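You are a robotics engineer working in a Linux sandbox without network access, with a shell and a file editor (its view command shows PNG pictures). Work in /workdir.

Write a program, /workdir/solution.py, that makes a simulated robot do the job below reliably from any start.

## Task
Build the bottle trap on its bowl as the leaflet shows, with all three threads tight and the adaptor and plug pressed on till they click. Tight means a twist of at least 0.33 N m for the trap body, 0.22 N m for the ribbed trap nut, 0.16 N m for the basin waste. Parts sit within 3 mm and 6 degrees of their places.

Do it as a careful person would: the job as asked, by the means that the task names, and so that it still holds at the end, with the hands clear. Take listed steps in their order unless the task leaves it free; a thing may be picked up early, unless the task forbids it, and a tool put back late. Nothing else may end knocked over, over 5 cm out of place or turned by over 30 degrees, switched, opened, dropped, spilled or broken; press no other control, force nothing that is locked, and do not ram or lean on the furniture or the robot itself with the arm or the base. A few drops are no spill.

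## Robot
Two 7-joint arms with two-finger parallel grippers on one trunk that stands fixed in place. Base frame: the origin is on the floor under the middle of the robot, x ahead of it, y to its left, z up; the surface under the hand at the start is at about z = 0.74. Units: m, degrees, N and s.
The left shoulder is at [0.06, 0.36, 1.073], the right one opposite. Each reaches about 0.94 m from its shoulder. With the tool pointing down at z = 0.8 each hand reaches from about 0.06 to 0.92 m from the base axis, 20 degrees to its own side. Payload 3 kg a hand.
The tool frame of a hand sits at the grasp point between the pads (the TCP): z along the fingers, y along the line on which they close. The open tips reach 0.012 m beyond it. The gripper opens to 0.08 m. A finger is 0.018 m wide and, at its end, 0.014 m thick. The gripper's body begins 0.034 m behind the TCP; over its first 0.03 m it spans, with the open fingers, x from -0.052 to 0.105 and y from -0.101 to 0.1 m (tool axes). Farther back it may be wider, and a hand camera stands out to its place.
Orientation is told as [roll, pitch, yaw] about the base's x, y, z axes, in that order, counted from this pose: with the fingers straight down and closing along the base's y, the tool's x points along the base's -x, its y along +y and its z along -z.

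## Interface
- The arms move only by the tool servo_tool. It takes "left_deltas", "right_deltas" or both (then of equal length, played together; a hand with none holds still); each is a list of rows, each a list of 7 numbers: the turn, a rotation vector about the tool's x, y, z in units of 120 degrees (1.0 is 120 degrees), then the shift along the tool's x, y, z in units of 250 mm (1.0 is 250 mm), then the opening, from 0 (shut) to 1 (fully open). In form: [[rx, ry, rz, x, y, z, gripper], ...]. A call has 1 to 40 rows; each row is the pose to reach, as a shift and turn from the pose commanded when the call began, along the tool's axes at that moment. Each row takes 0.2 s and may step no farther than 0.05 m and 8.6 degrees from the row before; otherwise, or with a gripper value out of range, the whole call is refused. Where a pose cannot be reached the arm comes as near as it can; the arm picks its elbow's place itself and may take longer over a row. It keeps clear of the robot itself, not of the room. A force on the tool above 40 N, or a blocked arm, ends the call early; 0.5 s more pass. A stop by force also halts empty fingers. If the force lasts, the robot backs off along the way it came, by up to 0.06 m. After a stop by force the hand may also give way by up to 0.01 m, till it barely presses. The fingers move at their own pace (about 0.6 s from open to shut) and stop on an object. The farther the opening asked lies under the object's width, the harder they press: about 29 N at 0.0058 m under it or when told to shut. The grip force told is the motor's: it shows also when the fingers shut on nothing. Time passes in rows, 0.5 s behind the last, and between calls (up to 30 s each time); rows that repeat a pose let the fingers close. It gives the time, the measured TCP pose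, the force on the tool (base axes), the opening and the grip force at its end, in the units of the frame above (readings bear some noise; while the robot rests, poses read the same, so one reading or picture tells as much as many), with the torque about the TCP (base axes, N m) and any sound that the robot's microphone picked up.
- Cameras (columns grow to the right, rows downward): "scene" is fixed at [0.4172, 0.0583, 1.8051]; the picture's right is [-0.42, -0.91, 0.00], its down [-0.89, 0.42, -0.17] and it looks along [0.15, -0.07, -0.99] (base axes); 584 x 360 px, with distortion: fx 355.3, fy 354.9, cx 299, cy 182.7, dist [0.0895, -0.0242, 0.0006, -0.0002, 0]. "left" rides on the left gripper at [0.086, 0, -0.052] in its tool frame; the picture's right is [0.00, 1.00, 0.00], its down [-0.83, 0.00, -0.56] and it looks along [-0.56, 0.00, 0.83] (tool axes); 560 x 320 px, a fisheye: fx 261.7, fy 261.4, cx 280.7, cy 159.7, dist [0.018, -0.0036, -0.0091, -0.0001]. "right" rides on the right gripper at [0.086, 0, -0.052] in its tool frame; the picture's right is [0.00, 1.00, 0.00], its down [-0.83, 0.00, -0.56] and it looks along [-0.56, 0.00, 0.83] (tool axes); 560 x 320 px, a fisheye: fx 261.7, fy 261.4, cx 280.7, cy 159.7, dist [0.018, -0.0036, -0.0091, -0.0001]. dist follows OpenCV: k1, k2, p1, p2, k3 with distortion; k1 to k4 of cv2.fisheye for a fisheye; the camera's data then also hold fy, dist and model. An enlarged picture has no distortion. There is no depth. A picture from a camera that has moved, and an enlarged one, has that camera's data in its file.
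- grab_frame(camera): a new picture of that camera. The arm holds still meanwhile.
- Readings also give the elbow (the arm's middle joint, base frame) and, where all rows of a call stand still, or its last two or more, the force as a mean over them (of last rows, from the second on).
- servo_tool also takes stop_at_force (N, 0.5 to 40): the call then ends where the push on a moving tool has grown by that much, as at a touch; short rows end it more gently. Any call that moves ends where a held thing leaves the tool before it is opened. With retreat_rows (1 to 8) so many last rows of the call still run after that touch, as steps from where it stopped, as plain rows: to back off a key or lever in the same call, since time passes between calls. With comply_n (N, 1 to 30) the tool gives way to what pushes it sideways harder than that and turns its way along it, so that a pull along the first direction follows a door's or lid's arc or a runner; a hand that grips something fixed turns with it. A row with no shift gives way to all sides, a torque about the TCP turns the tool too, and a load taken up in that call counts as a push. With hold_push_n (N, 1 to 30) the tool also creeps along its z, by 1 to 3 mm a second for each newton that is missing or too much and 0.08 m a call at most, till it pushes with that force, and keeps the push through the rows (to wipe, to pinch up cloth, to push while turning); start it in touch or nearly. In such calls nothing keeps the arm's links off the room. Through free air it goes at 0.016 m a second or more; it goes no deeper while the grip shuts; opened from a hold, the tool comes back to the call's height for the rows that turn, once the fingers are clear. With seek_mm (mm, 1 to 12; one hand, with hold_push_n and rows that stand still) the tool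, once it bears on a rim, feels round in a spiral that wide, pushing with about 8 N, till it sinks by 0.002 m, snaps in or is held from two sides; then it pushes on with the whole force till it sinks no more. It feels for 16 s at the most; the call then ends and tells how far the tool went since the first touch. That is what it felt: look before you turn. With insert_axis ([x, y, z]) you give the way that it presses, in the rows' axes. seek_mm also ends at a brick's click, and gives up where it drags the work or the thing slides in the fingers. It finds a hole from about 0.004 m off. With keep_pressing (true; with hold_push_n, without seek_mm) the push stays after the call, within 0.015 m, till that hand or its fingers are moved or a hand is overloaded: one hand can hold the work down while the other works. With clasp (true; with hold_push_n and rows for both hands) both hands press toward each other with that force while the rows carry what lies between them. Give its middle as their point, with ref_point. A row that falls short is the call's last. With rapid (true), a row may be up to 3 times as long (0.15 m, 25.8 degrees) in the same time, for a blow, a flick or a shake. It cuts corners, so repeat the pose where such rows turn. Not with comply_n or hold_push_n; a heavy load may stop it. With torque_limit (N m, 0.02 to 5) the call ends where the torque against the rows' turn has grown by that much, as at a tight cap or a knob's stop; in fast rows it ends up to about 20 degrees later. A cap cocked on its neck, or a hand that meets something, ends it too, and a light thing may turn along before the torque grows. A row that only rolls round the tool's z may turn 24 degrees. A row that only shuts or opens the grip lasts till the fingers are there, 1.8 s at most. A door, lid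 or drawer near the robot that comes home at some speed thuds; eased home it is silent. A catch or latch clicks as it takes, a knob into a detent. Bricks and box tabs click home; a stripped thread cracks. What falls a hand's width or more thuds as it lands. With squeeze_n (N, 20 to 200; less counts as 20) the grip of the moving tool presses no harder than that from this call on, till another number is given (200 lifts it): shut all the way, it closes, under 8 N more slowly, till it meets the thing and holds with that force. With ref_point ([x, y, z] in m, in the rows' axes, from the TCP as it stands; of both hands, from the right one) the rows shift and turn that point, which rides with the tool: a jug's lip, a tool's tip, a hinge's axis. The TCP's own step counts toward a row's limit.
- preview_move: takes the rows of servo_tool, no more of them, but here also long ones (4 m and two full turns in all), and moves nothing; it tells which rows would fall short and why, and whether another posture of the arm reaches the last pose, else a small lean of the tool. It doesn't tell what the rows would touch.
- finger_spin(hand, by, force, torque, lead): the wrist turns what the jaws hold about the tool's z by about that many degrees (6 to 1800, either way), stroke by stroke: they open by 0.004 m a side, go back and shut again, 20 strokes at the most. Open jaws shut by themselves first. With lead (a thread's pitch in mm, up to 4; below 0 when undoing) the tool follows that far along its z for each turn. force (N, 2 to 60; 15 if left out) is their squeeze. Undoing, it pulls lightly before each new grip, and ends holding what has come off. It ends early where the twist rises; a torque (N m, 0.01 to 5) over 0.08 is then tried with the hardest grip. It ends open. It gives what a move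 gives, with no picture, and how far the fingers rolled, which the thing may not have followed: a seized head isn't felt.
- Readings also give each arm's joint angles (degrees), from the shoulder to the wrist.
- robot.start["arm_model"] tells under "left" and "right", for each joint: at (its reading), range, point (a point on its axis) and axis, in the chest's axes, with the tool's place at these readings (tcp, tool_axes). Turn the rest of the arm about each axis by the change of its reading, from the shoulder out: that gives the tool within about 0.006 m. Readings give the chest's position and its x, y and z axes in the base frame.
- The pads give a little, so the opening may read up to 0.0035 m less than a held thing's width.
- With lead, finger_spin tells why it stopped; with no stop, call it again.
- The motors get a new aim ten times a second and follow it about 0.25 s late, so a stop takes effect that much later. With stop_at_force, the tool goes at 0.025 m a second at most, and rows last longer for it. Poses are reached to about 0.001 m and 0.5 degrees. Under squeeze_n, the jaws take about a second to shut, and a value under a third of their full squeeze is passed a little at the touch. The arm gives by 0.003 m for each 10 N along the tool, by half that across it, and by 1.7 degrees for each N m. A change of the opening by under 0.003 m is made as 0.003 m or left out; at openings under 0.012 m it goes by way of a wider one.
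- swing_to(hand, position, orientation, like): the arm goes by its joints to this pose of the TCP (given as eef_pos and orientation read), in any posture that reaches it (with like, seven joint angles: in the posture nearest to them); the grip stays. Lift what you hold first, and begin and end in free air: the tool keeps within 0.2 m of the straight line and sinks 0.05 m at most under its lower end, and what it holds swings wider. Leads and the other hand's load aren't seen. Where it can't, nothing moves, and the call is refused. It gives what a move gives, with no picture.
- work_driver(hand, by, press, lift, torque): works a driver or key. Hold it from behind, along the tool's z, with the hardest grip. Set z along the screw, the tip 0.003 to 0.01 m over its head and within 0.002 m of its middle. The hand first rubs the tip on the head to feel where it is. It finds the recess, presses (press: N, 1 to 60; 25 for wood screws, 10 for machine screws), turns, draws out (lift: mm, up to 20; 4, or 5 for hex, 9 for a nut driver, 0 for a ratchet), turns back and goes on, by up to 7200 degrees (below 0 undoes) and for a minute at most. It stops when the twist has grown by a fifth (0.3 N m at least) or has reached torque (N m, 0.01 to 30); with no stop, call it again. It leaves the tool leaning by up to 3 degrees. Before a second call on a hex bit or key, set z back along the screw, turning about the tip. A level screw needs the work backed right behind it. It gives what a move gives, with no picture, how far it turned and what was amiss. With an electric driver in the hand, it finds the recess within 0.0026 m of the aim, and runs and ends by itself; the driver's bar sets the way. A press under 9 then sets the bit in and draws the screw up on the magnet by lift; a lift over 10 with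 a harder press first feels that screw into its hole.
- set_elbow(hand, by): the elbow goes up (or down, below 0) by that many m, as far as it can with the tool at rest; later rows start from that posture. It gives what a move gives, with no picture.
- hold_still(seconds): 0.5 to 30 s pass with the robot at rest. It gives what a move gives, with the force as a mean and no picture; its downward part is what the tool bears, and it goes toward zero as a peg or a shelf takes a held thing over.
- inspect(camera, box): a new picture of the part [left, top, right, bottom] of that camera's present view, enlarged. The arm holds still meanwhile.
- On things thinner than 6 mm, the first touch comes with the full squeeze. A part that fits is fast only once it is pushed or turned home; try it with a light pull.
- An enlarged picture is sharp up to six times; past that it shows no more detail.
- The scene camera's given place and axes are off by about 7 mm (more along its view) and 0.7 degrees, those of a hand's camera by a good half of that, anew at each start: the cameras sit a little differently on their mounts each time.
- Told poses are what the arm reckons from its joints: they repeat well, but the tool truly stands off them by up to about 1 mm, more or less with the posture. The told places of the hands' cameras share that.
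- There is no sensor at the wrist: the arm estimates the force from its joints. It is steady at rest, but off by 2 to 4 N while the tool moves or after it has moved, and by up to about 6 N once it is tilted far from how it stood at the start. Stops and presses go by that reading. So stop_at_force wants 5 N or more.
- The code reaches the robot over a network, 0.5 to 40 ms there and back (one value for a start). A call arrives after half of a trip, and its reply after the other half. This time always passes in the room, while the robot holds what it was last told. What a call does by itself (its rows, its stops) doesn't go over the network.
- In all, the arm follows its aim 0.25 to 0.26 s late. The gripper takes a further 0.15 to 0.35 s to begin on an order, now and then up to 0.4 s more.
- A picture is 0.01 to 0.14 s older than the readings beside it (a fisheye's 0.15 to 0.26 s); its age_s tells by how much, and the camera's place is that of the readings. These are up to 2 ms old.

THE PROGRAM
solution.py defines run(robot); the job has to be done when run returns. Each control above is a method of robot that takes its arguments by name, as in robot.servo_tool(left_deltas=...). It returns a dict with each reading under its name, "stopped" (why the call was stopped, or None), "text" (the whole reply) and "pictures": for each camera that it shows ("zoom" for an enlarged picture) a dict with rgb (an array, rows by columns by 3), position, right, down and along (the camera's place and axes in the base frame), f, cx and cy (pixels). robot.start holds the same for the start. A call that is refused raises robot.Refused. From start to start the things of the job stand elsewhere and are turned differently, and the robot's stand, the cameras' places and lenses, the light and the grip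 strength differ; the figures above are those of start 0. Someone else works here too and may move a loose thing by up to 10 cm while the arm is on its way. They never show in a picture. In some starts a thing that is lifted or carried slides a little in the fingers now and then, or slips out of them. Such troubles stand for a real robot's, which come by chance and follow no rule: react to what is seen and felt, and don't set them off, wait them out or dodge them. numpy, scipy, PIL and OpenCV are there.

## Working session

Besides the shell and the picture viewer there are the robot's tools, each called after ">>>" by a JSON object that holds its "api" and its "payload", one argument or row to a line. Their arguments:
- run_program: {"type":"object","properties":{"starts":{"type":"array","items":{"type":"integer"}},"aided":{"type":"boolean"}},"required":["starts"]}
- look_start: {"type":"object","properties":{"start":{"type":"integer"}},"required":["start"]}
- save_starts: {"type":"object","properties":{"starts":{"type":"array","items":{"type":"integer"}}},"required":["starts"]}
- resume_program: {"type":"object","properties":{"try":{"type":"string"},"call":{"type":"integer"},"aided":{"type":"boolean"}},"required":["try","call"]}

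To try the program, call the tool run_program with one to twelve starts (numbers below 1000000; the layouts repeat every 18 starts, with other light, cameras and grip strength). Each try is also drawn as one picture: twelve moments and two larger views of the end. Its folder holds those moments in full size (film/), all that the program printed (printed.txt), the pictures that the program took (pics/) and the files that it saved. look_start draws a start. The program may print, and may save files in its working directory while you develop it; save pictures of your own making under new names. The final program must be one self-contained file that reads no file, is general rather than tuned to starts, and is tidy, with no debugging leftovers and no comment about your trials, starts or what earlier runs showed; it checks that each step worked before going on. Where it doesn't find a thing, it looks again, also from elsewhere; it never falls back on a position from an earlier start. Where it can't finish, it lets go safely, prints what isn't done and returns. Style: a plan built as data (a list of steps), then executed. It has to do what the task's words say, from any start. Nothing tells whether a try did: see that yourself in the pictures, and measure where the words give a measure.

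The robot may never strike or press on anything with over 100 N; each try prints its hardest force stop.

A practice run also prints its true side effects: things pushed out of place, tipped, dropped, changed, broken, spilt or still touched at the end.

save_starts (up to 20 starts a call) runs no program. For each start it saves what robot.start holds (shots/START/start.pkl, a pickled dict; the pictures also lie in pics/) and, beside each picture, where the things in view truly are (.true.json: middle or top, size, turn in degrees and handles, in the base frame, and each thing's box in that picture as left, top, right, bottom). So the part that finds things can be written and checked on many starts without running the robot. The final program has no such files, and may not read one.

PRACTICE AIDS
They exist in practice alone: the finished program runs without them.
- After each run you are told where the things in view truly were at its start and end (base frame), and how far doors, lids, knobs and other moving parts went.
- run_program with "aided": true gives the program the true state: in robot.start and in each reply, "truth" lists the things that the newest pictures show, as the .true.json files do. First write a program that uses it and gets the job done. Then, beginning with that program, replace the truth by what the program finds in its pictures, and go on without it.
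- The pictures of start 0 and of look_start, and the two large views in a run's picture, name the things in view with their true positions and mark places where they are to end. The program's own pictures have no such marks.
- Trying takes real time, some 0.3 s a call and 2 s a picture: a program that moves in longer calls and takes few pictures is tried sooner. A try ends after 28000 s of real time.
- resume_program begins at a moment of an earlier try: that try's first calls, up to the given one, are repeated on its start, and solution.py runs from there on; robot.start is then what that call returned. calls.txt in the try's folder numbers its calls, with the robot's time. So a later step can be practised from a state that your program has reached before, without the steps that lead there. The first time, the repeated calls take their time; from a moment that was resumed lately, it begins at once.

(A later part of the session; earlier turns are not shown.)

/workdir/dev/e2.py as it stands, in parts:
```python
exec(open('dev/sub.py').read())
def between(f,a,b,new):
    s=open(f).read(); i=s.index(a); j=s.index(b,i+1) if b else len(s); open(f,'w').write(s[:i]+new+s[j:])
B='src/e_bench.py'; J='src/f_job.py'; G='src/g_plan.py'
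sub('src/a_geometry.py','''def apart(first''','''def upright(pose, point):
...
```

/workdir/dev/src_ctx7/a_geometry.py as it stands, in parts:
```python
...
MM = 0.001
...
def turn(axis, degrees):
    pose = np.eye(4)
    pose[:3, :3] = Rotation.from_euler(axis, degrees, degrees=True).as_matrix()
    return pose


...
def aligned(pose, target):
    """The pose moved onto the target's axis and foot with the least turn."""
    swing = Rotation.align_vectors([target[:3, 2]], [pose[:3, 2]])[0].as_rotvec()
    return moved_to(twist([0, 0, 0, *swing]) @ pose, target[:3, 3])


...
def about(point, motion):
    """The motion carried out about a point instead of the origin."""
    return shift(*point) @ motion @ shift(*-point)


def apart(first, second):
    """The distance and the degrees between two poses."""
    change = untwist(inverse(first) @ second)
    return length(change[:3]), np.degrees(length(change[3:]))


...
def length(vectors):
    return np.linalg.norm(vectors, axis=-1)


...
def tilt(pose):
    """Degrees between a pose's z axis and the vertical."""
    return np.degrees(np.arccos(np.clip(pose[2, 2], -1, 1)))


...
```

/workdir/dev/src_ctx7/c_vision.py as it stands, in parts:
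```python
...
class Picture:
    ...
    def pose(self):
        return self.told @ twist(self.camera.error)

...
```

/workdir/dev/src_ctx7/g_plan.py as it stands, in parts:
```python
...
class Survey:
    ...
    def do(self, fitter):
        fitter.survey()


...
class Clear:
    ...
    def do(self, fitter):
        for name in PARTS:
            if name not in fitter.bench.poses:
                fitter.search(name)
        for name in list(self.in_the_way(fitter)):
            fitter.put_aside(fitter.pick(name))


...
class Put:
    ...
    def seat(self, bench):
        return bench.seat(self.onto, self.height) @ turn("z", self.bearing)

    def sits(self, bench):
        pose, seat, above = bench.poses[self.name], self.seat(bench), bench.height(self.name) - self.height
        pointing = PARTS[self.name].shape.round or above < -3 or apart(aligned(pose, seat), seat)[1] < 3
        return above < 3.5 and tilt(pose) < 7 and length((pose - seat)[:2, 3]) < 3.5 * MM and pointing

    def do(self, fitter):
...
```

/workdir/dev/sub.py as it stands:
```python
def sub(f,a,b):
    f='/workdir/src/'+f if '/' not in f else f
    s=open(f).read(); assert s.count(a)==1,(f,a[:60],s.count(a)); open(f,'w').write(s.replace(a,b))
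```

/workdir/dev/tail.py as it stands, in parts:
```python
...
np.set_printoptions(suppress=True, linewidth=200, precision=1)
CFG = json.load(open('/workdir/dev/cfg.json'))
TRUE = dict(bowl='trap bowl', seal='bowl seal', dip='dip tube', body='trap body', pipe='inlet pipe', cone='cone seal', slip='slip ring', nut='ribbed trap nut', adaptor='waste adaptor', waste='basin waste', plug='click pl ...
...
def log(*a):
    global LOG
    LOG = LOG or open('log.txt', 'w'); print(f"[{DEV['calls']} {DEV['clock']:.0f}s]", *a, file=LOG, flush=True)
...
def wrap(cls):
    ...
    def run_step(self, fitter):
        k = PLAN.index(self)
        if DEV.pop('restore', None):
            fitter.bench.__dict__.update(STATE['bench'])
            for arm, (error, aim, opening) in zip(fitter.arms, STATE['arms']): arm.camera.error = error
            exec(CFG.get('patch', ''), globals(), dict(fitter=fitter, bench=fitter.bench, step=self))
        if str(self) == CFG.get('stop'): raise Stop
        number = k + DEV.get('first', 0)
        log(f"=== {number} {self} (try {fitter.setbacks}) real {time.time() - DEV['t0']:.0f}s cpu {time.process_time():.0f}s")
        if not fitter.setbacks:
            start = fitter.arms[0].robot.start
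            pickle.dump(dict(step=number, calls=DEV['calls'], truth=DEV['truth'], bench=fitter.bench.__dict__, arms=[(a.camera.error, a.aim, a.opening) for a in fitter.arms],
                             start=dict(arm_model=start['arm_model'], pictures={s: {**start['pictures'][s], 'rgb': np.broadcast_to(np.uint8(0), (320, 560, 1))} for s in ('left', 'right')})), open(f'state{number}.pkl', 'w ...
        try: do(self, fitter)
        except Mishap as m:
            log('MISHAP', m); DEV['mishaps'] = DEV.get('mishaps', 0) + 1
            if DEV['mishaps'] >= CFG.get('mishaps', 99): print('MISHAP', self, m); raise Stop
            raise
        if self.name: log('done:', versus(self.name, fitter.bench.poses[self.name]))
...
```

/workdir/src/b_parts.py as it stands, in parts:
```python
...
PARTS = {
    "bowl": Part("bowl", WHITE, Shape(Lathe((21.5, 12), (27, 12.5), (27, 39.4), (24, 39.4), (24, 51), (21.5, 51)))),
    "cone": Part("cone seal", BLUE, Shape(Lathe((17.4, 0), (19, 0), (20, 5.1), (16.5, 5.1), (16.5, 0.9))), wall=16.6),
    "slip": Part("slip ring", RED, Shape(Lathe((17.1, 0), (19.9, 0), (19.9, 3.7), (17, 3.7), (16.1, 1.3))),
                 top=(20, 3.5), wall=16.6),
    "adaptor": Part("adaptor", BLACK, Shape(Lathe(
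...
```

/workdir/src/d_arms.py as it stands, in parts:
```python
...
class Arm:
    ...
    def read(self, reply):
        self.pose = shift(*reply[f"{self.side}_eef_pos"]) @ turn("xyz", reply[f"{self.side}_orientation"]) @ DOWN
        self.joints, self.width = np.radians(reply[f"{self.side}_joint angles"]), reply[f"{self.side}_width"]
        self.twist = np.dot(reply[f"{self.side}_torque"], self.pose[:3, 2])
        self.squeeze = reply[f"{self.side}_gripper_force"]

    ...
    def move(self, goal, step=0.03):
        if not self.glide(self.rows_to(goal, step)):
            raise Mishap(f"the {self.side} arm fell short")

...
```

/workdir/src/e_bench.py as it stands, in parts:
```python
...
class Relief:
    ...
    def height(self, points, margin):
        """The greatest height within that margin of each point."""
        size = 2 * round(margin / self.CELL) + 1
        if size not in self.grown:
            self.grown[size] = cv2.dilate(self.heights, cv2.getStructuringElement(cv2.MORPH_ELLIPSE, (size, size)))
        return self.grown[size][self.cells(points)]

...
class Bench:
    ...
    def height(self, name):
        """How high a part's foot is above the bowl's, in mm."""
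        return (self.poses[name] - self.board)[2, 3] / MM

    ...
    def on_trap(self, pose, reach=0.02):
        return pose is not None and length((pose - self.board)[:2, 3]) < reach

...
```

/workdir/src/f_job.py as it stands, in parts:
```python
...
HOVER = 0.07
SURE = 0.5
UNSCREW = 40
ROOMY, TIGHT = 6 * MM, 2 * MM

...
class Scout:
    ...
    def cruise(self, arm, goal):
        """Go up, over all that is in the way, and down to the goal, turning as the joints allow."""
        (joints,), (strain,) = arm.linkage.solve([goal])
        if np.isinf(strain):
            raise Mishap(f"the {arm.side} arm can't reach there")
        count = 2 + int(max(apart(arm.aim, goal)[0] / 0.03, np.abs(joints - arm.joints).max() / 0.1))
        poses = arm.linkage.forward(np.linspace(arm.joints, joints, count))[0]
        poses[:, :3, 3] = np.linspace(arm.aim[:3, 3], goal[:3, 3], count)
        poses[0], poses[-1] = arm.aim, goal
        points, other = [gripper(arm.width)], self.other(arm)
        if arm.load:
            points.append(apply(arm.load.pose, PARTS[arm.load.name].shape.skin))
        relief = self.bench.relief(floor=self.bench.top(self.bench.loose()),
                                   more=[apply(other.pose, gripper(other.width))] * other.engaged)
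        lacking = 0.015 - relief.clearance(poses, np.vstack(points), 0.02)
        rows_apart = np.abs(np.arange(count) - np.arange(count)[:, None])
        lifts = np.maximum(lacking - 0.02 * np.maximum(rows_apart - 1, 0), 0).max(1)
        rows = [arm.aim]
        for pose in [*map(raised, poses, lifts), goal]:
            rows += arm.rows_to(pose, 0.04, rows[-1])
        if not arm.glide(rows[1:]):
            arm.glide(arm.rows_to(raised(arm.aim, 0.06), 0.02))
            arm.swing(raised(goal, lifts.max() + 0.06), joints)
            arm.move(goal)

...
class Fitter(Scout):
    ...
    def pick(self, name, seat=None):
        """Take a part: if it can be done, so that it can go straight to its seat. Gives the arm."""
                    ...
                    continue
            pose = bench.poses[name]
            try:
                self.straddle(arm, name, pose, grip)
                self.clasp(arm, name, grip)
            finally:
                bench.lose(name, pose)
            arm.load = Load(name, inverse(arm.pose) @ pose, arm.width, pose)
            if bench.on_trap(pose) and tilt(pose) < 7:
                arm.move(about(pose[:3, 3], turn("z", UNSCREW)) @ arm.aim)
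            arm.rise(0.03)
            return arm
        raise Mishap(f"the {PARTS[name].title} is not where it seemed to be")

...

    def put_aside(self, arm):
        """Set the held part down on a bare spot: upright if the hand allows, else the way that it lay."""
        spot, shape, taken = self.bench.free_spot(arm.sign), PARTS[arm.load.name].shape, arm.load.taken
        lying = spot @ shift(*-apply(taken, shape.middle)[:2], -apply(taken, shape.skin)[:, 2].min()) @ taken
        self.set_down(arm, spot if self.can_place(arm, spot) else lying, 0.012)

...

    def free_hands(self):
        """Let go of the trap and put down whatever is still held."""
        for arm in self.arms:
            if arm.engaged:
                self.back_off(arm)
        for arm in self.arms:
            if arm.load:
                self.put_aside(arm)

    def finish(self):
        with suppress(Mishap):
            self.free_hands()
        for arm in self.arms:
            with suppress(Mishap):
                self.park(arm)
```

```bash
cd /workdir; cat > /tmp/e1.py <<'E'
exec(open('dev/sub.py').read())
sub('f_job.py','''            if bench.on_trap(pose) and tilt(pose) < 7:
                arm.move(about(pose[:3, 3], turn("z", UNSCREW)) @ arm.aim)
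''','')
sub('f_job.py','''UNSCREW = 40
''','')
sub('g_plan.py','''        pose, seat, above = bench.poses[self.name], self.seat(bench), bench.height(self.name) - self.height
        pointing = PARTS[self.name].shape.round or above < -3 or apart(aligned(pose, seat), seat)[1] < 3
        return above < 3.5 and tilt(pose) < 7 and length((pose - seat)[:2, 3]) < 3.5 * MM and pointing
''','''        pose, above = bench.poses[self.name], bench.height(self.name) - self.height
        return above < 3.5 and tilt(pose) < 7 and length((pose - self.seat(bench))[:2, 3]) < 3.5 * MM
''')
sub('f_job.py','''    def put_aside(self, arm):
''','''    def put_aside(self, arm, fall=0.012):
''')
sub('f_job.py','''else lying, 0.012)''','''else lying, fall)''')
sub('f_job.py','''    def free_hands(self):
''','''    def free_hands(self, fall=0.012):
''')
sub('f_job.py','''            if arm.load:
                self.put_aside(arm)
''','''            if arm.load:
                self.put_aside(arm, fall)
''')
sub('f_job.py','''        with suppress(Mishap):
            self.free_hands()
''','''        with suppress(Mishap):
            self.free_hands(fall=HOVER)
''')
E
python3 /tmp/e1.py; python3 - <<'E'
p='/workdir/dev/tail.py'; s=open(p).read()
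s=s.replace("""        try: do(self, fitter)
""","""        try:
            if self.name in CFG.get('aside', []) and not fitter.setbacks:
                log('ASIDE', self.name); fitter.put_aside(fitter.pick(self.name))
            do(self, fitter)
""")
open(p,'w').write(s)
import json; json.dump({"mishaps":16,"keep":1,"resume":{},"aside":["cone","slip"]},open('/workdir/dev/cfg.json','w'))
E
./build.sh tail
```

```text
1799 solution.py
```

>>> {"api": "run_program", "payload": {
  "starts": [216,217,218,219,220,221,222,223,224,225,226,227],
  "aided": true
}}

```text
start 216: the program ran to its end; ended at 559 s after 213 calls; force stops 0; side effects: bt slip is still touched; picture: runs/038_start216/film.png
truly, at the start (base frame, m): bowl seal middle [0.573, 0.25, 0.763], turned -90.0 degrees; dip tube middle [0.592, -0.042, 0.776], turned -77.0 degrees; inlet pipe middle [0.672, 0.113, 0.796], turned -77.0 degrees; cone seal middle [0.573, -0.15, 0.763], turned -90.0 degrees; slip ring middle [0.743, 0.15, 0.763], turned -90.0 degrees; trap body middle [0.637, -0.354, 0.778], turned -26.0 degrees; ribbed trap nut middle [0.769, -0.125, 0.762], turned -84.0 degrees; waste adaptor middle [0.654, -0.247, 0.77], turned 133.0 degrees; basin waste middle [0.753, 0.272, 0.776], turned -96.0 degrees; click plug middle [0.551, 0.383, 0.769], turned 106.0 degrees; trap bowl middle [0.683, 0.0, 0.778], turned -90.0 degrees; bottle trap board middle [0.648, 0.0, 0.759], turned -90.0 degrees; bottle trap leaflet middle [0.936, -0.086, 0.873], turned -93.0 degrees
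truly, at the end (base frame, m): bowl seal middle [0.683, 0.0, 0.794], turned -89.0 degrees; dip tube middle [0.683, -0.001, 0.796], turned -79.0 degrees; inlet pipe middle [0.683, 0.0, 0.864], turned -76.0 degrees; cone seal middle [0.682, 0.0, 0.874], turned -96.0 degrees; slip ring middle [0.36, 0.561, 1.146], turned -90.0 degrees; trap body middle [0.683, -0.014, 0.834], turned -91.0 degrees; ribbed trap nut middle [0.769, -0.125, 0.762], turned -84.0 degrees; waste adaptor middle [0.654, -0.247, 0.77], turned 133.0 degrees; basin waste middle [0.753, 0.272, 0.776], turned -96.0 degrees; click plug middle [0.551, 0.383, 0.769], turned 106.0 degrees
While trying to put the slip ring onto the inlet pipe: the slip ring can't be set down as it is held.
While trying to put the slip ring onto the inlet pipe: the slip ring can't be set down as it is held.
While trying to put the slip ring onto the inlet pipe: the slip ring can't be set down as it is held.
While trying to put the slip ring onto the inlet pipe: the slip ring can't be set down as it is held.
While trying to put the slip ring onto the inlet pipe: the slip ring can't be set down as it is held.
While trying to put the slip ring onto the inlet pipe: the slip ring can't be set down as it is held.
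While trying to put the slip ring onto the inlet pipe: the slip ring can't be set down as it is held.
While trying to put the slip ring onto the inlet pipe: the slip ring can't be set down as it is held.
Not done: put the slip ring onto the inlet pipe.
Not done: put the trap nut onto the inlet pipe.
Not done: screw the trap nut tight.
Not done: put the adaptor onto the inlet pipe.
Not done: press the adaptor on till it clicks.
Not done: put the basin waste onto the adaptor.
Not done: screw the basin waste tight.
Not done: put the plug onto the basin waste.
Not done: press the plug on till it clicks.

start 217: the program ran to its end; ended at 681 s after 270 calls; force stops 0; side effects: bt slip is still touched; picture: runs/038_start217/film.png
truly, at the start (base frame, m): bowl seal middle [0.523, 0.2, 0.763], turned -90.0 degrees; dip tube middle [0.492, -0.069, 0.776], turned -79.0 degrees; inlet pipe middle [0.572, 0.093, 0.796], turned -134.0 degrees; cone seal middle [0.523, -0.2, 0.763], turned -90.0 degrees; slip ring middle [0.693, 0.1, 0.763], turned -90.0 degrees; trap body middle [0.704, -0.328, 0.778], turned 29.0 degrees; ribbed trap nut middle [0.6, -0.152, 0.762], turned -174.0 degrees; waste adaptor middle [0.453, -0.276, 0.77], turned 93.0 degrees; basin waste middle [0.653, 0.178, 0.776], turned 174.0 degrees; click plug middle [0.563, 0.393, 0.757], turned -34.0 degrees; trap bowl middle [0.633, -0.05, 0.778], turned -90.0 degrees; bottle trap board middle [0.598, -0.05, 0.759], turned -90.0 degrees; bottle trap leaflet middle [0.881, -0.017, 0.873], turned -91.0 degrees
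truly, at the end (base frame, m): bowl seal middle [0.633, -0.05, 0.794], turned -81.0 degrees; dip tube middle [0.633, -0.05, 0.796], turned -82.0 degrees; inlet pipe middle [0.633, -0.05, 0.864], turned -139.0 degrees; cone seal middle [0.633, -0.05, 0.874], turned -98.0 degrees; slip ring middle [0.358, 0.56, 1.146], turned -44.0 degrees; trap body middle [0.633, -0.064, 0.834], turned -91.0 degrees; ribbed trap nut middle [0.6, -0.152, 0.762], turned -174.0 degrees; waste adaptor middle [0.453, -0.276, 0.77], turned 93.0 degrees; basin waste middle [0.653, 0.178, 0.776], turned 174.0 degrees; click plug middle [0.563, 0.393, 0.757], turned -34.0 degrees
truly, parts that move: bench leaf turns from 0 (shut) to 90 (open) degrees: -0 at the start, -0 to -0 on the way, -0 at the end
While trying to put the bowl seal onto the bowl: the bowl seal does not sit right.
While trying to put the cone seal onto the inlet pipe: the cone seal does not sit right.
While trying to put the cone seal onto the inlet pipe: the cone seal does not sit right.
While trying to put the cone seal onto the inlet pipe: the cone seal does not sit right.
While trying to put the slip ring onto the inlet pipe: the slip ring can't be set down as it is held.
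While trying to put the slip ring onto the inlet pipe: the slip ring can't be set down as it is held.
While trying to put the slip ring onto the inlet pipe: the slip ring can't be set down as it is held.
While trying to put the slip ring onto the inlet pipe: the slip ring can't be set down as it is held.
While trying to put the slip ring onto the inlet pipe: the slip ring can't be set down as it is held.
While trying to put the slip ring onto the inlet pipe: the slip ring can't be set down as it is held.
While trying to put the slip ring onto the inlet pipe: the slip ring can't be set down as it is held.
While trying to put the slip ring onto the inlet pipe: the slip ring can't be set down as it is held.
Not done: put the slip ring onto the inlet pipe.
Not done: put the trap nut onto the inlet pipe.
Not done: screw the trap nut tight.
Not done: put the adaptor onto the inlet pipe.
Not done: press the adaptor on till it clicks.
Not done: put the basin waste onto the adaptor.
Not done: screw the basin waste tight.
Not done: put the plug onto the basin waste.
Not done: press the plug on till it clicks.

start 218: the program ran to its end; ended at 697 s after 243 calls; force stops 1, the hardest at 40 N; side effects: bt slip is still touched; picture: runs/038_start218/film.png
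truly, at the start (base frame, m): bowl seal middle [0.473, 0.2, 0.763], turned -90.0 degrees; dip tube middle [0.462, -0.021, 0.776], turned -166.0 degrees; inlet pipe middle [0.517, 0.087, 0.796], turned 90.0 degrees; cone seal middle [0.473, -0.2, 0.763], turned -90.0 degrees; slip ring middle [0.643, 0.1, 0.763], turned -90.0 degrees; trap body middle [0.661, -0.301, 0.778], turned 67.0 degrees; ribbed trap nut middle [0.671, -0.035, 0.762], turned 147.0 degrees; waste adaptor middle [0.484, -0.385, 0.77], turned 130.0 degrees; basin waste middle [0.595, 0.188, 0.776], turned -179.0 degrees; click plug middle [0.646, 0.264, 0.769], turned -3.0 degrees; trap bowl middle [0.583, -0.05, 0.778], turned -90.0 degrees; bottle trap board middle [0.548, -0.05, 0.759], turned -90.0 degrees; bottle trap leaflet middle [0.852, 0.039, 0.873], turned -91.0 degrees
truly, at the end (base frame, m): bowl seal middle [0.583, -0.05, 0.794], turned -91.0 degrees; dip tube middle [0.583, -0.05, 0.796], turned -168.0 degrees; inlet pipe middle [0.583, -0.051, 0.864], turned 91.0 degrees; cone seal middle [0.583, -0.05, 0.874], turned -38.0 degrees; slip ring middle [0.361, 0.56, 1.145], turned -89.0 degrees; trap body middle [0.583, -0.064, 0.834], turned -90.0 degrees; ribbed trap nut middle [0.671, -0.035, 0.762], turned 147.0 degrees; waste adaptor middle [0.484, -0.385, 0.77], turned 130.0 degrees; basin waste middle [0.595, 0.188, 0.776], turned -179.0 degrees; click plug middle [0.646, 0.264, 0.769], turned -3.0 degrees
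While trying to put the cone seal onto the inlet pipe: the fingers missed the cone seal.
While trying to put the slip ring onto the inlet pipe: the slip ring can't be set down as it is held.
While trying to put the slip ring onto the inlet pipe: the slip ring can't be set down as it is held.
While trying to put the slip ring onto the inlet pipe: the slip ring can't be set down as it is held.
While trying to put the slip ring onto the inlet pipe: the slip ring can't be set down as it is held.
While trying to put the slip ring onto the inlet pipe: the slip ring can't be set down as it is held.
While trying to put the slip ring onto the inlet pipe: the slip ring can't be set down as it is held.
While trying to put the slip ring onto the inlet pipe: the slip ring can't be set down as it is held.
While trying to put the slip ring onto the inlet pipe: the slip ring can't be set down as it is held.
Not done: put the slip ring onto the inlet pipe.
Not done: put the trap nut onto the inlet pipe.
Not done: screw the trap nut tight.
Not done: put the adaptor onto the inlet pipe.
Not done: press the adaptor on till it clicks.
Not done: put the basin waste onto the adaptor.
Not done: screw the basin waste tight.
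Not done: put the plug onto the basin waste.
Not done: press the plug on till it clicks.

start 219: the program ran to its end; ended at 714 s after 264 calls; force stops 0; side effects: bt slip is still touched; picture: runs/038_start219/film.png
truly, at the start (base frame, m): bowl seal middle [0.423, 0.25, 0.763], turned -90.0 degrees; dip tube middle [0.742, 0.227, 0.764], turned 178.0 degrees; inlet pipe middle [0.473, -0.024, 0.796], turned 98.0 degrees; cone seal middle [0.423, -0.15, 0.763], turned -90.0 degrees; slip ring middle [0.593, 0.15, 0.763], turned -90.0 degrees; trap body middle [0.365, -0.301, 0.777], turned -22.0 degrees; ribbed trap nut middle [0.439, 0.072, 0.762], turned 99.0 degrees; waste adaptor middle [0.618, -0.257, 0.77], turned 87.0 degrees; basin waste middle [0.595, 0.363, 0.776], turned 53.0 degrees; click plug middle [0.424, 0.377, 0.769], turned -117.0 degrees; trap bowl middle [0.533, 0.0, 0.778], turned -90.0 degrees; bottle trap board middle [0.498, 0.0, 0.759], turned -90.0 degrees; bottle trap leaflet middle [0.792, -0.026, 0.873], turned -88.0 degrees
truly, at the end (base frame, m): bowl seal middle [0.533, 0.0, 0.794], turned -60.0 degrees; dip tube middle [0.533, 0.001, 0.796], turned 158.0 degrees; inlet pipe middle [0.533, 0.0, 0.864], turned 92.0 degrees; cone seal middle [0.533, 0.0, 0.874], turned -85.0 degrees; slip ring middle [0.361, 0.56, 1.146], turned -78.0 degrees; trap body middle [0.533, -0.014, 0.834], turned -90.0 degrees; ribbed trap nut middle [0.439, 0.072, 0.762], turned 99.0 degrees; waste adaptor middle [0.618, -0.257, 0.77], turned 87.0 degrees; basin waste middle [0.595, 0.363, 0.776], turned 53.0 degrees; click plug middle [0.424, 0.377, 0.769], turned -117.0 degrees
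While trying to put the cone seal onto the inlet pipe: the cone seal does not sit right.
While trying to put the slip ring onto the inlet pipe: the slip ring can't be set down as it is held.
While trying to put the slip ring onto the inlet pipe: the slip ring can't be set down as it is held.
While trying to put the slip ring onto the inlet pipe: the slip ring can't be set down as it is held.
While trying to put the slip ring onto the inlet pipe: the slip ring can't be set down as it is held.
While trying to put the slip ring onto the inlet pipe: the slip ring can't be set down as it is held.
While trying to put the slip ring onto the inlet pipe: the slip ring can't be set down as it is held.
While trying to put the slip ring onto the inlet pipe: the slip ring can't be set down as it is held.
While trying to put the slip ring onto the inlet pipe: the slip ring can't be set down as it is held.
Not done: put the slip ring onto the inlet pipe.
Not done: put the trap nut onto the inlet pipe.
Not done: screw the trap nut tight.
Not done: put the adaptor onto the inlet pipe.
Not done: press the adaptor on till it clicks.
Not done: put the basin waste onto the adaptor.
Not done: screw the basin waste tight.
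Not done: put the plug onto the basin waste.
Not done: press the plug on till it clicks.

start 220: the program ran to its end; ended at 566 s after 211 calls; force stops 0; side effects: bt slip is still touched; picture: runs/038_start220/film.png
truly, at the start (base frame, m): bowl seal middle [0.423, 0.2, 0.763], turned -90.0 degrees; dip tube middle [0.385, -0.021, 0.776], turned -88.0 degrees; inlet pipe middle [0.498, 0.043, 0.796], turned 136.0 degrees; cone seal middle [0.423, -0.2, 0.763], turned -90.0 degrees; slip ring middle [0.593, 0.1, 0.763], turned -90.0 degrees; trap body middle [0.558, -0.349, 0.778], turned 77.0 degrees; ribbed trap nut middle [0.658, -0.097, 0.758], turned 126.0 degrees; waste adaptor middle [0.391, -0.373, 0.77], turned 61.0 degrees; basin waste middle [0.515, 0.179, 0.776], turned -105.0 degrees; click plug middle [0.551, 0.312, 0.769], turned 38.0 degrees; bottle trap leaflet middle [0.8, -0.05, 0.873], turned -90.0 degrees; trap bowl middle [0.533, -0.05, 0.778], turned -90.0 degrees; bottle trap board middle [0.498, -0.05, 0.759], turned -90.0 degrees
truly, at the end (base frame, m): bowl seal middle [0.533, -0.05, 0.794], turned -89.0 degrees; dip tube middle [0.533, -0.051, 0.796], turned -90.0 degrees; inlet pipe middle [0.533, -0.05, 0.864], turned 135.0 degrees; cone seal middle [0.533, -0.05, 0.874], turned -86.0 degrees; slip ring middle [0.363, 0.561, 1.147], turned -90.0 degrees; trap body middle [0.533, -0.064, 0.834], turned -90.0 degrees; ribbed trap nut middle [0.494, -0.214, 0.762], turned -38.0 degrees; waste adaptor middle [0.391, -0.373, 0.77], turned 61.0 degrees; basin waste middle [0.515, 0.179, 0.776], turned -105.0 degrees; click plug middle [0.551, 0.312, 0.769], turned 38.0 degrees
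truly, parts that move: bench leaf turns from 0 (shut) to 90 (open) degrees: -0 at the start, -0 to -0 on the way, -0 at the end
While trying to put the slip ring onto the inlet pipe: the slip ring can't be set down as it is held.
While trying to put the slip ring onto the inlet pipe: the slip ring can't be set down as it is held.
While trying to put the slip ring onto the inlet pipe: the slip ring can't be set down as it is held.
While trying to put the slip ring onto the inlet pipe: the slip ring can't be set down as it is held.
While trying to put the slip ring onto the inlet pipe: the slip ring can't be set down as it is held.
While trying to put the slip ring onto the inlet pipe: the slip ring can't be set down as it is held.
While trying to put the slip ring onto the inlet pipe: the slip ring can't be set down as it is held.
While trying to put the slip ring onto the inlet pipe: the slip ring can't be set down as it is held.
Not done: put the slip ring onto the inlet pipe.
Not done: put the trap nut onto the inlet pipe.
Not done: screw the trap nut tight.
Not done: put the adaptor onto the inlet pipe.
Not done: press the adaptor on till it clicks.
Not done: put the basin waste onto the adaptor.
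Not done: screw the basin waste tight.
Not done: put the plug onto the basin waste.
Not done: press the plug on till it clicks.

start 221: the program ran to its end; ended at 532 s after 210 calls; force stops 0; side effects: bt slip is still touched; picture: runs/038_start221/film.png
truly, at the start (base frame, m): bowl seal middle [0.573, 0.2, 0.763], turned -90.0 degrees; dip tube middle [0.52, -0.131, 0.776], turned -25.0 degrees; inlet pipe middle [0.682, 0.079, 0.796], turned -37.0 degrees; cone seal middle [0.573, -0.2, 0.763], turned -90.0 degrees; slip ring middle [0.743, 0.1, 0.763], turned -90.0 degrees; trap body middle [0.602, -0.393, 0.778], turned -29.0 degrees; ribbed trap nut middle [0.762, -0.112, 0.762], turned 65.0 degrees; waste adaptor middle [0.604, -0.295, 0.77], turned -170.0 degrees; basin waste middle [0.54, 0.319, 0.776], turned 9.0 degrees; click plug middle [0.779, 0.217, 0.769], turned 149.0 degrees; trap bowl middle [0.683, -0.05, 0.778], turned -90.0 degrees; bottle trap board middle [0.648, -0.05, 0.759], turned -90.0 degrees; bottle trap leaflet middle [0.925, -0.069, 0.873], turned -92.0 degrees
truly, at the end (base frame, m): bowl seal middle [0.683, -0.05, 0.794], turned -97.0 degrees; dip tube middle [0.683, -0.051, 0.796], turned -27.0 degrees; inlet pipe middle [0.683, -0.051, 0.864], turned -38.0 degrees; cone seal middle [0.683, -0.05, 0.874], turned -81.0 degrees; slip ring middle [0.36, 0.561, 1.143], turned -90.0 degrees; trap body middle [0.683, -0.064, 0.834], turned -91.0 degrees; ribbed trap nut middle [0.762, -0.112, 0.762], turned 65.0 degrees; waste adaptor middle [0.604, -0.295, 0.77], turned -170.0 degrees; basin waste middle [0.54, 0.319, 0.776], turned 9.0 degrees; click plug middle [0.779, 0.217, 0.769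], turned 149.0 degrees
While trying to put the cone seal onto the inlet pipe: the cone seal does not sit right.
While trying to put the slip ring onto the inlet pipe: the slip ring can't be set down as it is held.
While trying to put the slip ring onto the inlet pipe: the slip ring can't be set down as it is held.
While trying to put the slip ring onto the inlet pipe: the slip ring can't be set down as it is held.
While trying to put the slip ring onto the inlet pipe: the slip ring can't be set down as it is held.
While trying to put the slip ring onto the inlet pipe: the slip ring can't be set down as it is held.
While trying to put the slip ring onto the inlet pipe: the slip ring can't be set down as it is held.
While trying to put the slip ring onto the inlet pipe: the slip ring can't be set down as it is held.
While trying to put the slip ring onto the inlet pipe: the slip ring can't be set down as it is held.
Not done: put the slip ring onto the inlet pipe.
Not done: put the trap nut onto the inlet pipe.
Not done: screw the trap nut tight.
Not done: put the adaptor onto the inlet pipe.
Not done: press the adaptor on till it clicks.
Not done: put the basin waste onto the adaptor.
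Not done: screw the basin waste tight.
Not done: put the plug onto the basin waste.
Not done: press the plug on till it clicks.

start 222: the program ran to its end; ended at 588 s after 220 calls; force stops 1, the hardest at 40 N; side effects: bt slip is still touched; picture: runs/038_start222/film.png
truly, at the start (base frame, m): bowl seal middle [0.473, 0.25, 0.763], turned -90.0 degrees; dip tube middle [0.652, 0.213, 0.776], turned 88.0 degrees; inlet pipe middle [0.524, 0.034, 0.796], turned -159.0 degrees; cone seal middle [0.473, -0.15, 0.763], turned -90.0 degrees; slip ring middle [0.643, 0.15, 0.763], turned -90.0 degrees; trap body middle [0.63, -0.32, 0.778], turned -26.0 degrees; ribbed trap nut middle [0.62, -0.195, 0.762], turned -16.0 degrees; waste adaptor middle [0.416, -0.225, 0.77], turned -115.0 degrees; basin waste middle [0.581, 0.402, 0.776], turned -110.0 degrees; click plug middle [0.486, 0.386, 0.769], turned -160.0 degrees; bottle trap leaflet middle [0.83, -0.006, 0.873], turned -86.0 degrees; trap bowl middle [0.583, 0.0, 0.778], turned -90.0 degrees; bottle trap board middle [0.548, 0.0, 0.759], turned -90.0 degrees
truly, at the end (base frame, m): bowl seal middle [0.583, 0.0, 0.794], turned -89.0 degrees; dip tube middle [0.583, -0.001, 0.796], turned 86.0 degrees; inlet pipe middle [0.583, -0.001, 0.864], turned -152.0 degrees; cone seal middle [0.583, -0.001, 0.874], turned -95.0 degrees; slip ring middle [0.359, 0.559, 1.144], turned -15.0 degrees; trap body middle [0.583, -0.014, 0.834], turned -91.0 degrees; ribbed trap nut middle [0.62, -0.195, 0.762], turned -16.0 degrees; waste adaptor middle [0.416, -0.225, 0.77], turned -115.0 degrees; basin waste middle [0.581, 0.402, 0.776], turned -110.0 degrees; click plug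 middle [0.486, 0.386, 0.769], turned -160.0 degrees
truly, parts that move: bench leaf turns from 0 (shut) to 90 (open) degrees: -0 at the start, -0 to -0 on the way, -0 at the end
While trying to put the cone seal onto the inlet pipe: the fingers missed the cone seal.
While trying to put the slip ring onto the inlet pipe: the slip ring can't be set down as it is held.
While trying to put the slip ring onto the inlet pipe: the slip ring can't be set down as it is held.
While trying to put the slip ring onto the inlet pipe: the slip ring can't be set down as it is held.
While trying to put the slip ring onto the inlet pipe: the slip ring can't be set down as it is held.
While trying to put the slip ring onto the inlet pipe: the slip ring can't be set down as it is held.
While trying to put the slip ring onto the inlet pipe: the slip ring can't be set down as it is held.
While trying to put the slip ring onto the inlet pipe: the slip ring can't be set down as it is held.
While trying to put the slip ring onto the inlet pipe: the slip ring can't be set down as it is held.
Not done: put the slip ring onto the inlet pipe.
Not done: put the trap nut onto the inlet pipe.
Not done: screw the trap nut tight.
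Not done: put the adaptor onto the inlet pipe.
Not done: press the adaptor on till it clicks.
Not done: put the basin waste onto the adaptor.
Not done: screw the basin waste tight.
Not done: put the plug onto the basin waste.
Not done: press the plug on till it clicks.

start 223: the program ran to its end; ended at 549 s after 214 calls; force stops 0; side effects: bt slip is still touched; picture: runs/038_start223/film.png
truly, at the start (base frame, m): bowl seal middle [0.623, 0.25, 0.763], turned -90.0 degrees; dip tube middle [0.817, -0.084, 0.776], turned -39.0 degrees; inlet pipe middle [0.696, 0.076, 0.796], turned -14.0 degrees; cone seal middle [0.623, -0.15, 0.763], turned -90.0 degrees; slip ring middle [0.793, 0.15, 0.763], turned -90.0 degrees; trap body middle [0.762, -0.33, 0.778], turned -99.0 degrees; ribbed trap nut middle [0.544, 0.046, 0.76], turned 178.0 degrees; waste adaptor middle [0.689, -0.287, 0.77], turned -180.0 degrees; basin waste middle [0.696, 0.287, 0.776], turned 175.0 degrees; click plug middle [0.618, 0.382, 0.769], turned -54.0 degrees
truly, at the end (base frame, m): bowl seal middle [0.733, 0.0, 0.794], turned -92.0 degrees; dip tube middle [0.733, -0.001, 0.796], turned -41.0 degrees; inlet pipe middle [0.733, 0.0, 0.864], turned -14.0 degrees; cone seal middle [0.734, 0.0, 0.874], turned -87.0 degrees; slip ring middle [0.36, 0.56, 1.146], turned -90.0 degrees; trap body middle [0.733, -0.014, 0.834], turned -90.0 degrees; ribbed trap nut middle [0.543, 0.046, 0.76], turned 178.0 degrees; waste adaptor middle [0.689, -0.287, 0.77], turned -180.0 degrees; basin waste middle [0.696, 0.287, 0.776], turned 175.0 degrees; click plug middle [0.618, 0.382, 0.769], turned -54.0 degrees
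truly, parts that move: bench leaf turns from 0 (shut) to 90 (open) degrees: -0 at the start, -0 to -0 on the way, -0 at the end
While trying to put the slip ring onto the inlet pipe: the slip ring can't be set down as it is held.
While trying to put the slip ring onto the inlet pipe: the slip ring can't be set down as it is held.
While trying to put the slip ring onto the inlet pipe: the slip ring can't be set down as it is held.
While trying to put the slip ring onto the inlet pipe: the slip ring can't be set down as it is held.
While trying to put the slip ring onto the inlet pipe: the slip ring can't be set down as it is held.
While trying to put the slip ring onto the inlet pipe: the slip ring can't be set down as it is held.
While trying to put the slip ring onto the inlet pipe: the slip ring can't be set down as it is held.
While trying to put the slip ring onto the inlet pipe: the slip ring can't be set down as it is held.
Not done: put the slip ring onto the inlet pipe.
Not done: put the trap nut onto the inlet pipe.
Not done: screw the trap nut tight.
Not done: put the adaptor onto the inlet pipe.
Not done: press the adaptor on till it clicks.
Not done: put the basin waste onto the adaptor.
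Not done: screw the basin waste tight.
Not done: put the plug onto the basin waste.
Not done: press the plug on till it clicks.

start 224: the program ran to its end; ended at 675 s after 277 calls; force stops 0; side effects: bt slip is still touched; picture: runs/038_start224/film.png
truly, at the start (base frame, m): bowl seal middle [0.623, 0.1, 0.763], turned -90.0 degrees; dip tube middle [0.584, -0.015, 0.776], turned 165.0 degrees; inlet pipe middle [0.667, 0.003, 0.796], turned 98.0 degrees; cone seal middle [0.623, -0.3, 0.763], turned -90.0 degrees; slip ring middle [0.793, 0.0, 0.763], turned -90.0 degrees; trap body middle [0.691, -0.474, 0.778], turned -52.0 degrees; ribbed trap nut middle [0.66, -0.19, 0.762], turned 145.0 degrees; waste adaptor middle [0.57, -0.478, 0.77], turned 73.0 degrees; basin waste middle [0.574, 0.183, 0.776], turned 80.0 degrees; click plug middle [0.788, 0.157, 0.769], turned 17.0 degrees; trap bowl middle [0.733, -0.15, 0.778], turned -90.0 degrees; bottle trap board middle [0.698, -0.15, 0.759], turned -90.0 degrees
truly, at the end (base frame, m): bowl seal middle [0.733, -0.15, 0.794], turned -86.0 degrees; dip tube middle [0.734, -0.15, 0.796], turned 44.0 degrees; inlet pipe middle [0.733, -0.15, 0.864], turned 96.0 degrees; cone seal middle [0.733, -0.15, 0.874], turned -97.0 degrees; slip ring middle [0.361, -0.56, 1.145], turned 45.0 degrees; trap body middle [0.733, -0.164, 0.834], turned -89.0 degrees; ribbed trap nut middle [0.66, -0.19, 0.762], turned 145.0 degrees; waste adaptor middle [0.57, -0.478, 0.77], turned 73.0 degrees; basin waste middle [0.574, 0.183, 0.776], turned 80.0 degrees; click plug middle [0.788, 0.157, 0.769], turned 17.0 degrees
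While trying to put the dip tube onto the bowl: the dip tube slipped out of the fingers.
While trying to put the cone seal onto the inlet pipe: the cone seal does not sit right.
While trying to put the cone seal onto the inlet pipe: the cone seal does not sit right.
While trying to put the slip ring onto the inlet pipe: the slip ring can't be set down as it is held.
While trying to put the slip ring onto the inlet pipe: the slip ring can't be set down as it is held.
While trying to put the slip ring onto the inlet pipe: the slip ring can't be set down as it is held.
While trying to put the slip ring onto the inlet pipe: the slip ring can't be set down as it is held.
While trying to put the slip ring onto the inlet pipe: the slip ring can't be set down as it is held.
While trying to put the slip ring onto the inlet pipe: the slip ring can't be set down as it is held.
While trying to put the slip ring onto the inlet pipe: the slip ring can't be set down as it is held.
While trying to put the slip ring onto the inlet pipe: the slip ring can't be set down as it is held.
Not done: put the slip ring onto the inlet pipe.
Not done: put the trap nut onto the inlet pipe.
Not done: screw the trap nut tight.
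Not done: put the adaptor onto the inlet pipe.
Not done: press the adaptor on till it clicks.
Not done: put the basin waste onto the adaptor.
Not done: screw the basin waste tight.
Not done: put the plug onto the basin waste.
Not done: press the plug on till it clicks.

start 225: the program ran to its end; ended at 556 s after 205 calls; force stops 0; side effects: bt slip is still touched; picture: runs/038_start225/film.png
truly, at the start (base frame, m): bowl seal middle [0.473, 0.2, 0.763], turned -90.0 degrees; dip tube middle [0.441, -0.13, 0.776], turned 39.0 degrees; inlet pipe middle [0.561, 0.079, 0.796], turned -26.0 degrees; cone seal middle [0.473, -0.2, 0.763], turned -90.0 degrees; slip ring middle [0.643, 0.1, 0.763], turned -90.0 degrees; trap body middle [0.601, -0.372, 0.778], turned -133.0 degrees; ribbed trap nut middle [0.432, 0.08, 0.762], turned -131.0 degrees; waste adaptor middle [0.471, -0.397, 0.77], turned 93.0 degrees; basin waste middle [0.641, 0.24, 0.776], turned 12.0 degrees; click plug middle [0.417, 0.279, 0.769], turned -169.0 degrees; trap bowl middle [0.583, -0.05, 0.778], turned -90.0 degrees; bottle trap board middle [0.548, -0.05, 0.759], turned -90.0 degrees; bottle trap leaflet middle [0.825, 0.057, 0.873], turned -87.0 degrees
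truly, at the end (base frame, m): bowl seal middle [0.583, -0.05, 0.794], turned -114.0 degrees; dip tube middle [0.583, -0.05, 0.796], turned 38.0 degrees; inlet pipe middle [0.583, -0.05, 0.864], turned -27.0 degrees; cone seal middle [0.584, -0.05, 0.874], turned -106.0 degrees; slip ring middle [0.361, 0.561, 1.147], turned -86.0 degrees; trap body middle [0.582, -0.064, 0.834], turned -92.0 degrees; ribbed trap nut middle [0.432, 0.08, 0.762], turned -131.0 degrees; waste adaptor middle [0.471, -0.397, 0.77], turned 93.0 degrees; basin waste middle [0.641, 0.24, 0.776], turned 12.0 degrees; click plug middle [0.417, 0.279, 0.769], turned -169.0 degrees
While trying to put the slip ring onto the inlet pipe: the slip ring can't be set down as it is held.
While trying to put the slip ring onto the inlet pipe: the slip ring can't be set down as it is held.
While trying to put the slip ring onto the inlet pipe: the slip ring can't be set down as it is held.
While trying to put the slip ring onto the inlet pipe: the slip ring can't be set down as it is held.
While trying to put the slip ring onto the inlet pipe: the slip ring can't be set down as it is held.
While trying to put the slip ring onto the inlet pipe: the slip ring can't be set down as it is held.
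While trying to put the slip ring onto the inlet pipe: the slip ring can't be set down as it is held.
While trying to put the slip ring onto the inlet pipe: the slip ring can't be set down as it is held.
Not done: put the slip ring onto the inlet pipe.
Not done: put the trap nut onto the inlet pipe.
Not done: screw the trap nut tight.
Not done: put the adaptor onto the inlet pipe.
Not done: press the adaptor on till it clicks.
Not done: put the basin waste onto the adaptor.
Not done: screw the basin waste tight.
Not done: put the plug onto the basin waste.
Not done: press the plug on till it clicks.

start 226: the program ran to its end; ended at 631 s after 249 calls; force stops 0; side effects: bt slip is still touched; picture: runs/038_start226/film.png
truly, at the start (base frame, m): bowl seal middle [0.523, 0.15, 0.763], turned -90.0 degrees; dip tube middle [0.488, -0.14, 0.776], turned -39.0 degrees; inlet pipe middle [0.578, -0.016, 0.796], turned 78.0 degrees; cone seal middle [0.523, -0.25, 0.763], turned -90.0 degrees; slip ring middle [0.693, 0.05, 0.763], turned -90.0 degrees; trap body middle [0.59, -0.389, 0.778], turned -79.0 degrees; ribbed trap nut middle [0.454, -0.247, 0.762], turned 149.0 degrees; waste adaptor middle [0.466, -0.359, 0.77], turned 46.0 degrees; basin waste middle [0.691, 0.132, 0.776], turned 63.0 degrees; click plug middle [0.695, 0.28, 0.769], turned 67.0 degrees; trap bowl middle [0.633, -0.1, 0.778], turned -90.0 degrees; bottle trap board middle [0.598, -0.1, 0.759], turned -90.0 degrees; bottle trap leaflet middle [0.897, -0.016, 0.873], turned -90.0 degrees
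truly, at the end (base frame, m): bowl seal middle [0.632, -0.1, 0.794], turned -89.0 degrees; dip tube middle [0.633, -0.1, 0.796], turned -27.0 degrees; inlet pipe middle [0.633, -0.1, 0.864], turned 80.0 degrees; cone seal middle [0.634, -0.1, 0.874], turned -90.0 degrees; slip ring middle [0.356, 0.558, 1.144], turned -105.0 degrees; trap body middle [0.632, -0.114, 0.834], turned -92.0 degrees; ribbed trap nut middle [0.454, -0.247, 0.762], turned 149.0 degrees; waste adaptor middle [0.466, -0.359, 0.77], turned 46.0 degrees; basin waste middle [0.691, 0.132, 0.776], turned 63.0 degrees; click plug middle [0.695, 0.28, 0.769], turned 67.0 degrees
While trying to put the dip tube onto the bowl: the dip tube slipped out of the fingers.
While trying to put the slip ring onto the inlet pipe: the slip ring can't be set down as it is held.
While trying to put the slip ring onto the inlet pipe: the slip ring can't be set down as it is held.
While trying to put the slip ring onto the inlet pipe: the slip ring can't be set down as it is held.
While trying to put the slip ring onto the inlet pipe: the slip ring can't be set down as it is held.
While trying to put the slip ring onto the inlet pipe: the slip ring can't be set down as it is held.
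While trying to put the slip ring onto the inlet pipe: the slip ring can't be set down as it is held.
While trying to put the slip ring onto the inlet pipe: the slip ring can't be set down as it is held.
While trying to put the slip ring onto the inlet pipe: the slip ring can't be set down as it is held.
Not done: put the slip ring onto the inlet pipe.
Not done: put the trap nut onto the inlet pipe.
Not done: screw the trap nut tight.
Not done: put the adaptor onto the inlet pipe.
Not done: press the adaptor on till it clicks.
Not done: put the basin waste onto the adaptor.
Not done: screw the basin waste tight.
Not done: put the plug onto the basin waste.
Not done: press the plug on till it clicks.

start 227: the program ran to its end; ended at 531 s after 206 calls; force stops 0; side effects: bt slip is still touched; picture: runs/038_start227/film.png
truly, at the start (base frame, m): bowl seal middle [0.573, 0.15, 0.763], turned -90.0 degrees; dip tube middle [0.527, -0.138, 0.776], turned 48.0 degrees; inlet pipe middle [0.648, 0.005, 0.796], turned 7.0 degrees; cone seal middle [0.573, -0.25, 0.763], turned -90.0 degrees; slip ring middle [0.743, 0.05, 0.763], turned -90.0 degrees; trap body middle [0.57, -0.422, 0.778], turned -126.0 degrees; ribbed trap nut middle [0.795, -0.068, 0.762], turned -166.0 degrees; waste adaptor middle [0.702, -0.417, 0.77], turned 112.0 degrees; basin waste middle [0.745, 0.188, 0.776], turned 62.0 degrees; click plug middle [0.724, 0.285, 0.769], turned 59.0 degrees; trap bowl middle [0.683, -0.1, 0.778], turned -90.0 degrees; bottle trap board middle [0.648, -0.1, 0.759], turned -90.0 degrees
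truly, at the end (base frame, m): bowl seal middle [0.684, -0.1, 0.794], turned -90.0 degrees; dip tube middle [0.683, -0.1, 0.796], turned 45.0 degrees; inlet pipe middle [0.684, -0.1, 0.864], turned 8.0 degrees; cone seal middle [0.684, -0.1, 0.874], turned -90.0 degrees; slip ring middle [0.358, 0.559, 1.146], turned -90.0 degrees; trap body middle [0.683, -0.114, 0.834], turned -92.0 degrees; ribbed trap nut middle [0.795, -0.068, 0.762], turned -166.0 degrees; waste adaptor middle [0.702, -0.417, 0.77], turned 112.0 degrees; basin waste middle [0.745, 0.188, 0.776], turned 62.0 degrees; click plug middle [0.724, 0.285, 0.769], turned 59.0 degrees
While trying to put the cone seal onto the inlet pipe: the cone seal does not sit right.
While trying to put the slip ring onto the inlet pipe: the slip ring can't be set down as it is held.
While trying to put the slip ring onto the inlet pipe: the slip ring can't be set down as it is held.
While trying to put the slip ring onto the inlet pipe: the slip ring can't be set down as it is held.
While trying to put the slip ring onto the inlet pipe: the slip ring can't be set down as it is held.
While trying to put the slip ring onto the inlet pipe: the slip ring can't be set down as it is held.
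While trying to put the slip ring onto the inlet pipe: the slip ring can't be set down as it is held.
While trying to put the slip ring onto the inlet pipe: the slip ring can't be set down as it is held.
While trying to put the slip ring onto the inlet pipe: the slip ring can't be set down as it is held.
Not done: put the slip ring onto the inlet pipe.
Not done: put the trap nut onto the inlet pipe.
Not done: screw the trap nut tight.
Not done: put the adaptor onto the inlet pipe.
Not done: press the adaptor on till it clicks.
Not done: put the basin waste onto the adaptor.
Not done: screw the basin waste tight.
Not done: put the plug onto the basin waste.
Not done: press the plug on till it clicks.
```

```bash
cd /workdir; for r in 217 219 221 224 227; do echo "== $r"; awk '/=== /{on=($4==7)} on' runs/038_start$r/log.txt | grep -E "MISHAP|ov[0-9]*_cone|done" | tail -n +3 | sed 's/ true \[.*ft/ ft/; s/ moved \[[^]]*\]//; s/  */ /g' | cut -c1-120; done
```

```text
== 217
[200 526s] ov056_cone share 0.99 err [-1.1 1. -0.4] tilt 1/0 ft [0.752, 0.757]
[208 541s] ov057_cone share 0.73 err [ 0.3 0.7 -1. ] tilt 1/1 ft [0.947, 0.953]
[214 549s] ov059_cone share 0.98 err [-0.5 1.2 -1.4] tilt 16/16 ft [0.895, 0.915]
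[225 569s] ov060_cone share 0.96 err [-0.3 1. -0.6] tilt 17/18 ft [0.895, 0.916]
[225 569s] MISHAP the cone seal does not sit right
[227 572s] ov061_cone share 0.93 err [ 0.3 1. -1.6] tilt 18/18 ft [0.895, 0.916]
[237 592s] ov062_cone share 0.93 err [ 0.6 0.4 -1.8] tilt 18/18 ft [0.896, 0.915]
[237 592s] MISHAP the cone seal does not sit right
[239 595s] ov063_cone share 0.92 err [ 0.4 0.7 -1.6] tilt 18/18 ft [0.896, 0.915]
[249 620s] ov064_cone share 0.94 err [-1.1 0.5 -1.5] tilt 13/13 ft [0.896, 0.913]
[249 620s] MISHAP the cone seal does not sit right
[251 624s] ov065_cone share 0.95 err [-1. 0.4 -1.3] tilt 13/13 ft [0.896, 0.913]
[261 648s] ov066_cone share 0.92 err [-1. 0.4 -0.5] tilt 4/0 ft [0.872, 0.877]
[261 648s] done: err [-1. 0.4 0.6] tilt 0/0 ft [0.872, 0.877]
== 219
[217 605s] ov061_cone share 0.98 err [-0.1 -0.3 -0.9] tilt 1/0 ft [0.752, 0.757]
[225 620s] ov062_cone share 0.85 err [-0.1 -0.7 -1.6] tilt 1/0 ft [0.947, 0.952]
[231 628s] ov064_cone share 0.87 err [ 0.4 -0.5 -1.8] tilt 26/26 ft [0.891, 0.92]
[242 650s] ov065_cone share 0.92 err [-0.1 0.2 -1.7] tilt 12/12 ft [0.896, 0.912]
[242 650s] MISHAP the cone seal does not sit right
[244 653s] ov066_cone share 0.83 err [ 0.3 -0.1 -2.1] tilt 12/12 ft [0.896, 0.912]
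[254 676s] ov067_cone share 0.87 err [ 1.5 -1. 0.4] tilt 5/0 ft [0.872, 0.877]
[254 676s] done: err [ 1.5 -1. 0.6] tilt 0/0 ft [0.872, 0.877]
== 221
[164 433s] ov051_cone share 1.00 err [ 0.6 -0.5 -0.2] tilt 1/0 ft [0.752, 0.757]
[172 448s] ov052_cone share 0.86 err [ 0.7 -0.2 0. ] tilt 1/0 ft [0.946, 0.952]
[178 456s] ov054_cone share 0.98 err [ 1.6 -0.1 -1.6] tilt 17/15 ft [0.897, 0.912]
[189 475s] ov055_cone share 0.92 err [ 1.4 -0.3 -0.8] tilt 10/11 ft [0.897, 0.911]
[189 475s] MISHAP the cone seal does not sit right
[191 478s] ov056_cone share 0.95 err [ 0.8 -0.2 -0. ] tilt 9/11 ft [0.897, 0.911]
[201 498s] ov057_cone share 0.91 err [ 0.5 -1.1 -0.8] tilt 3/0 ft [0.872, 0.877]
[201 498s] done: err [ 0.5 -1.1 0.6] tilt 0/0 ft [0.872, 0.877]
== 224
[220 551s] ov067_cone share 0.99 err [-0.3 0.3 -0.1] tilt 1/0 ft [0.752, 0.757]
[228 566s] ov068_cone share 0.76 err [ 0.2 0.4 -0.9] tilt 1/1 ft [0.947, 0.953]
[234 574s] ov070_cone share 0.93 err [ 0. -0. -0.9] tilt 19/19 ft [0.895, 0.915]
[245 596s] ov071_cone share 0.91 err [ 0.1 -0. -1.2] tilt 21/20 ft [0.894, 0.916]
[245 596s] MISHAP the cone seal does not sit right
[247 600s] ov072_cone share 0.91 err [ 0.2 0.6 -1.5] tilt 20/20 ft [0.894, 0.916]
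[257 619s] ov073_cone share 0.95 err [ 0.4 0.3 -0.8] tilt 18/18 ft [0.895, 0.915]
[257 619s] MISHAP the cone seal does not sit right
[259 622s] ov074_cone share 0.94 err [ 0.4 0.2 -1.2] tilt 18/18 ft [0.895, 0.915]
[269 644s] ov075_cone share 0.88 err [ 1.1 -0.1 0.1] tilt 5/0 ft [0.872, 0.877]
[269 644s] done: err [ 1.1 -0.1 0.6] tilt 0/0 ft [0.872, 0.877]
== 227
[160 428s] ov051_cone share 0.97 err [-0.8 -0.5 0.4] tilt 1/0 ft [0.752, 0.757]
[168 443s] ov052_cone share 0.81 err [ 0. 2. -1.8] tilt 1/1 ft [0.946, 0.952]
[174 452s] ov054_cone share 0.98 err [-0.2 0.9 -1.5] tilt 18/18 ft [0.895, 0.916]
[185 472s] ov055_cone share 0.97 err [ 0. 0.2 -1.7] tilt 17/16 ft [0.895, 0.915]
[185 472s] MISHAP the cone seal does not sit right
[187 475s] ov056_cone share 0.92 err [ 0.1 -0.3 -1. ] tilt 17/16 ft [0.895, 0.915]
[197 496s] ov057_cone share 0.87 err [-0.8 -0.1 -0.7] tilt 2/0 ft [0.872, 0.877]
[197 496s] done: err [-0.8 -0.1 0.6] tilt 0/0 ft [0.872, 0.877]
```

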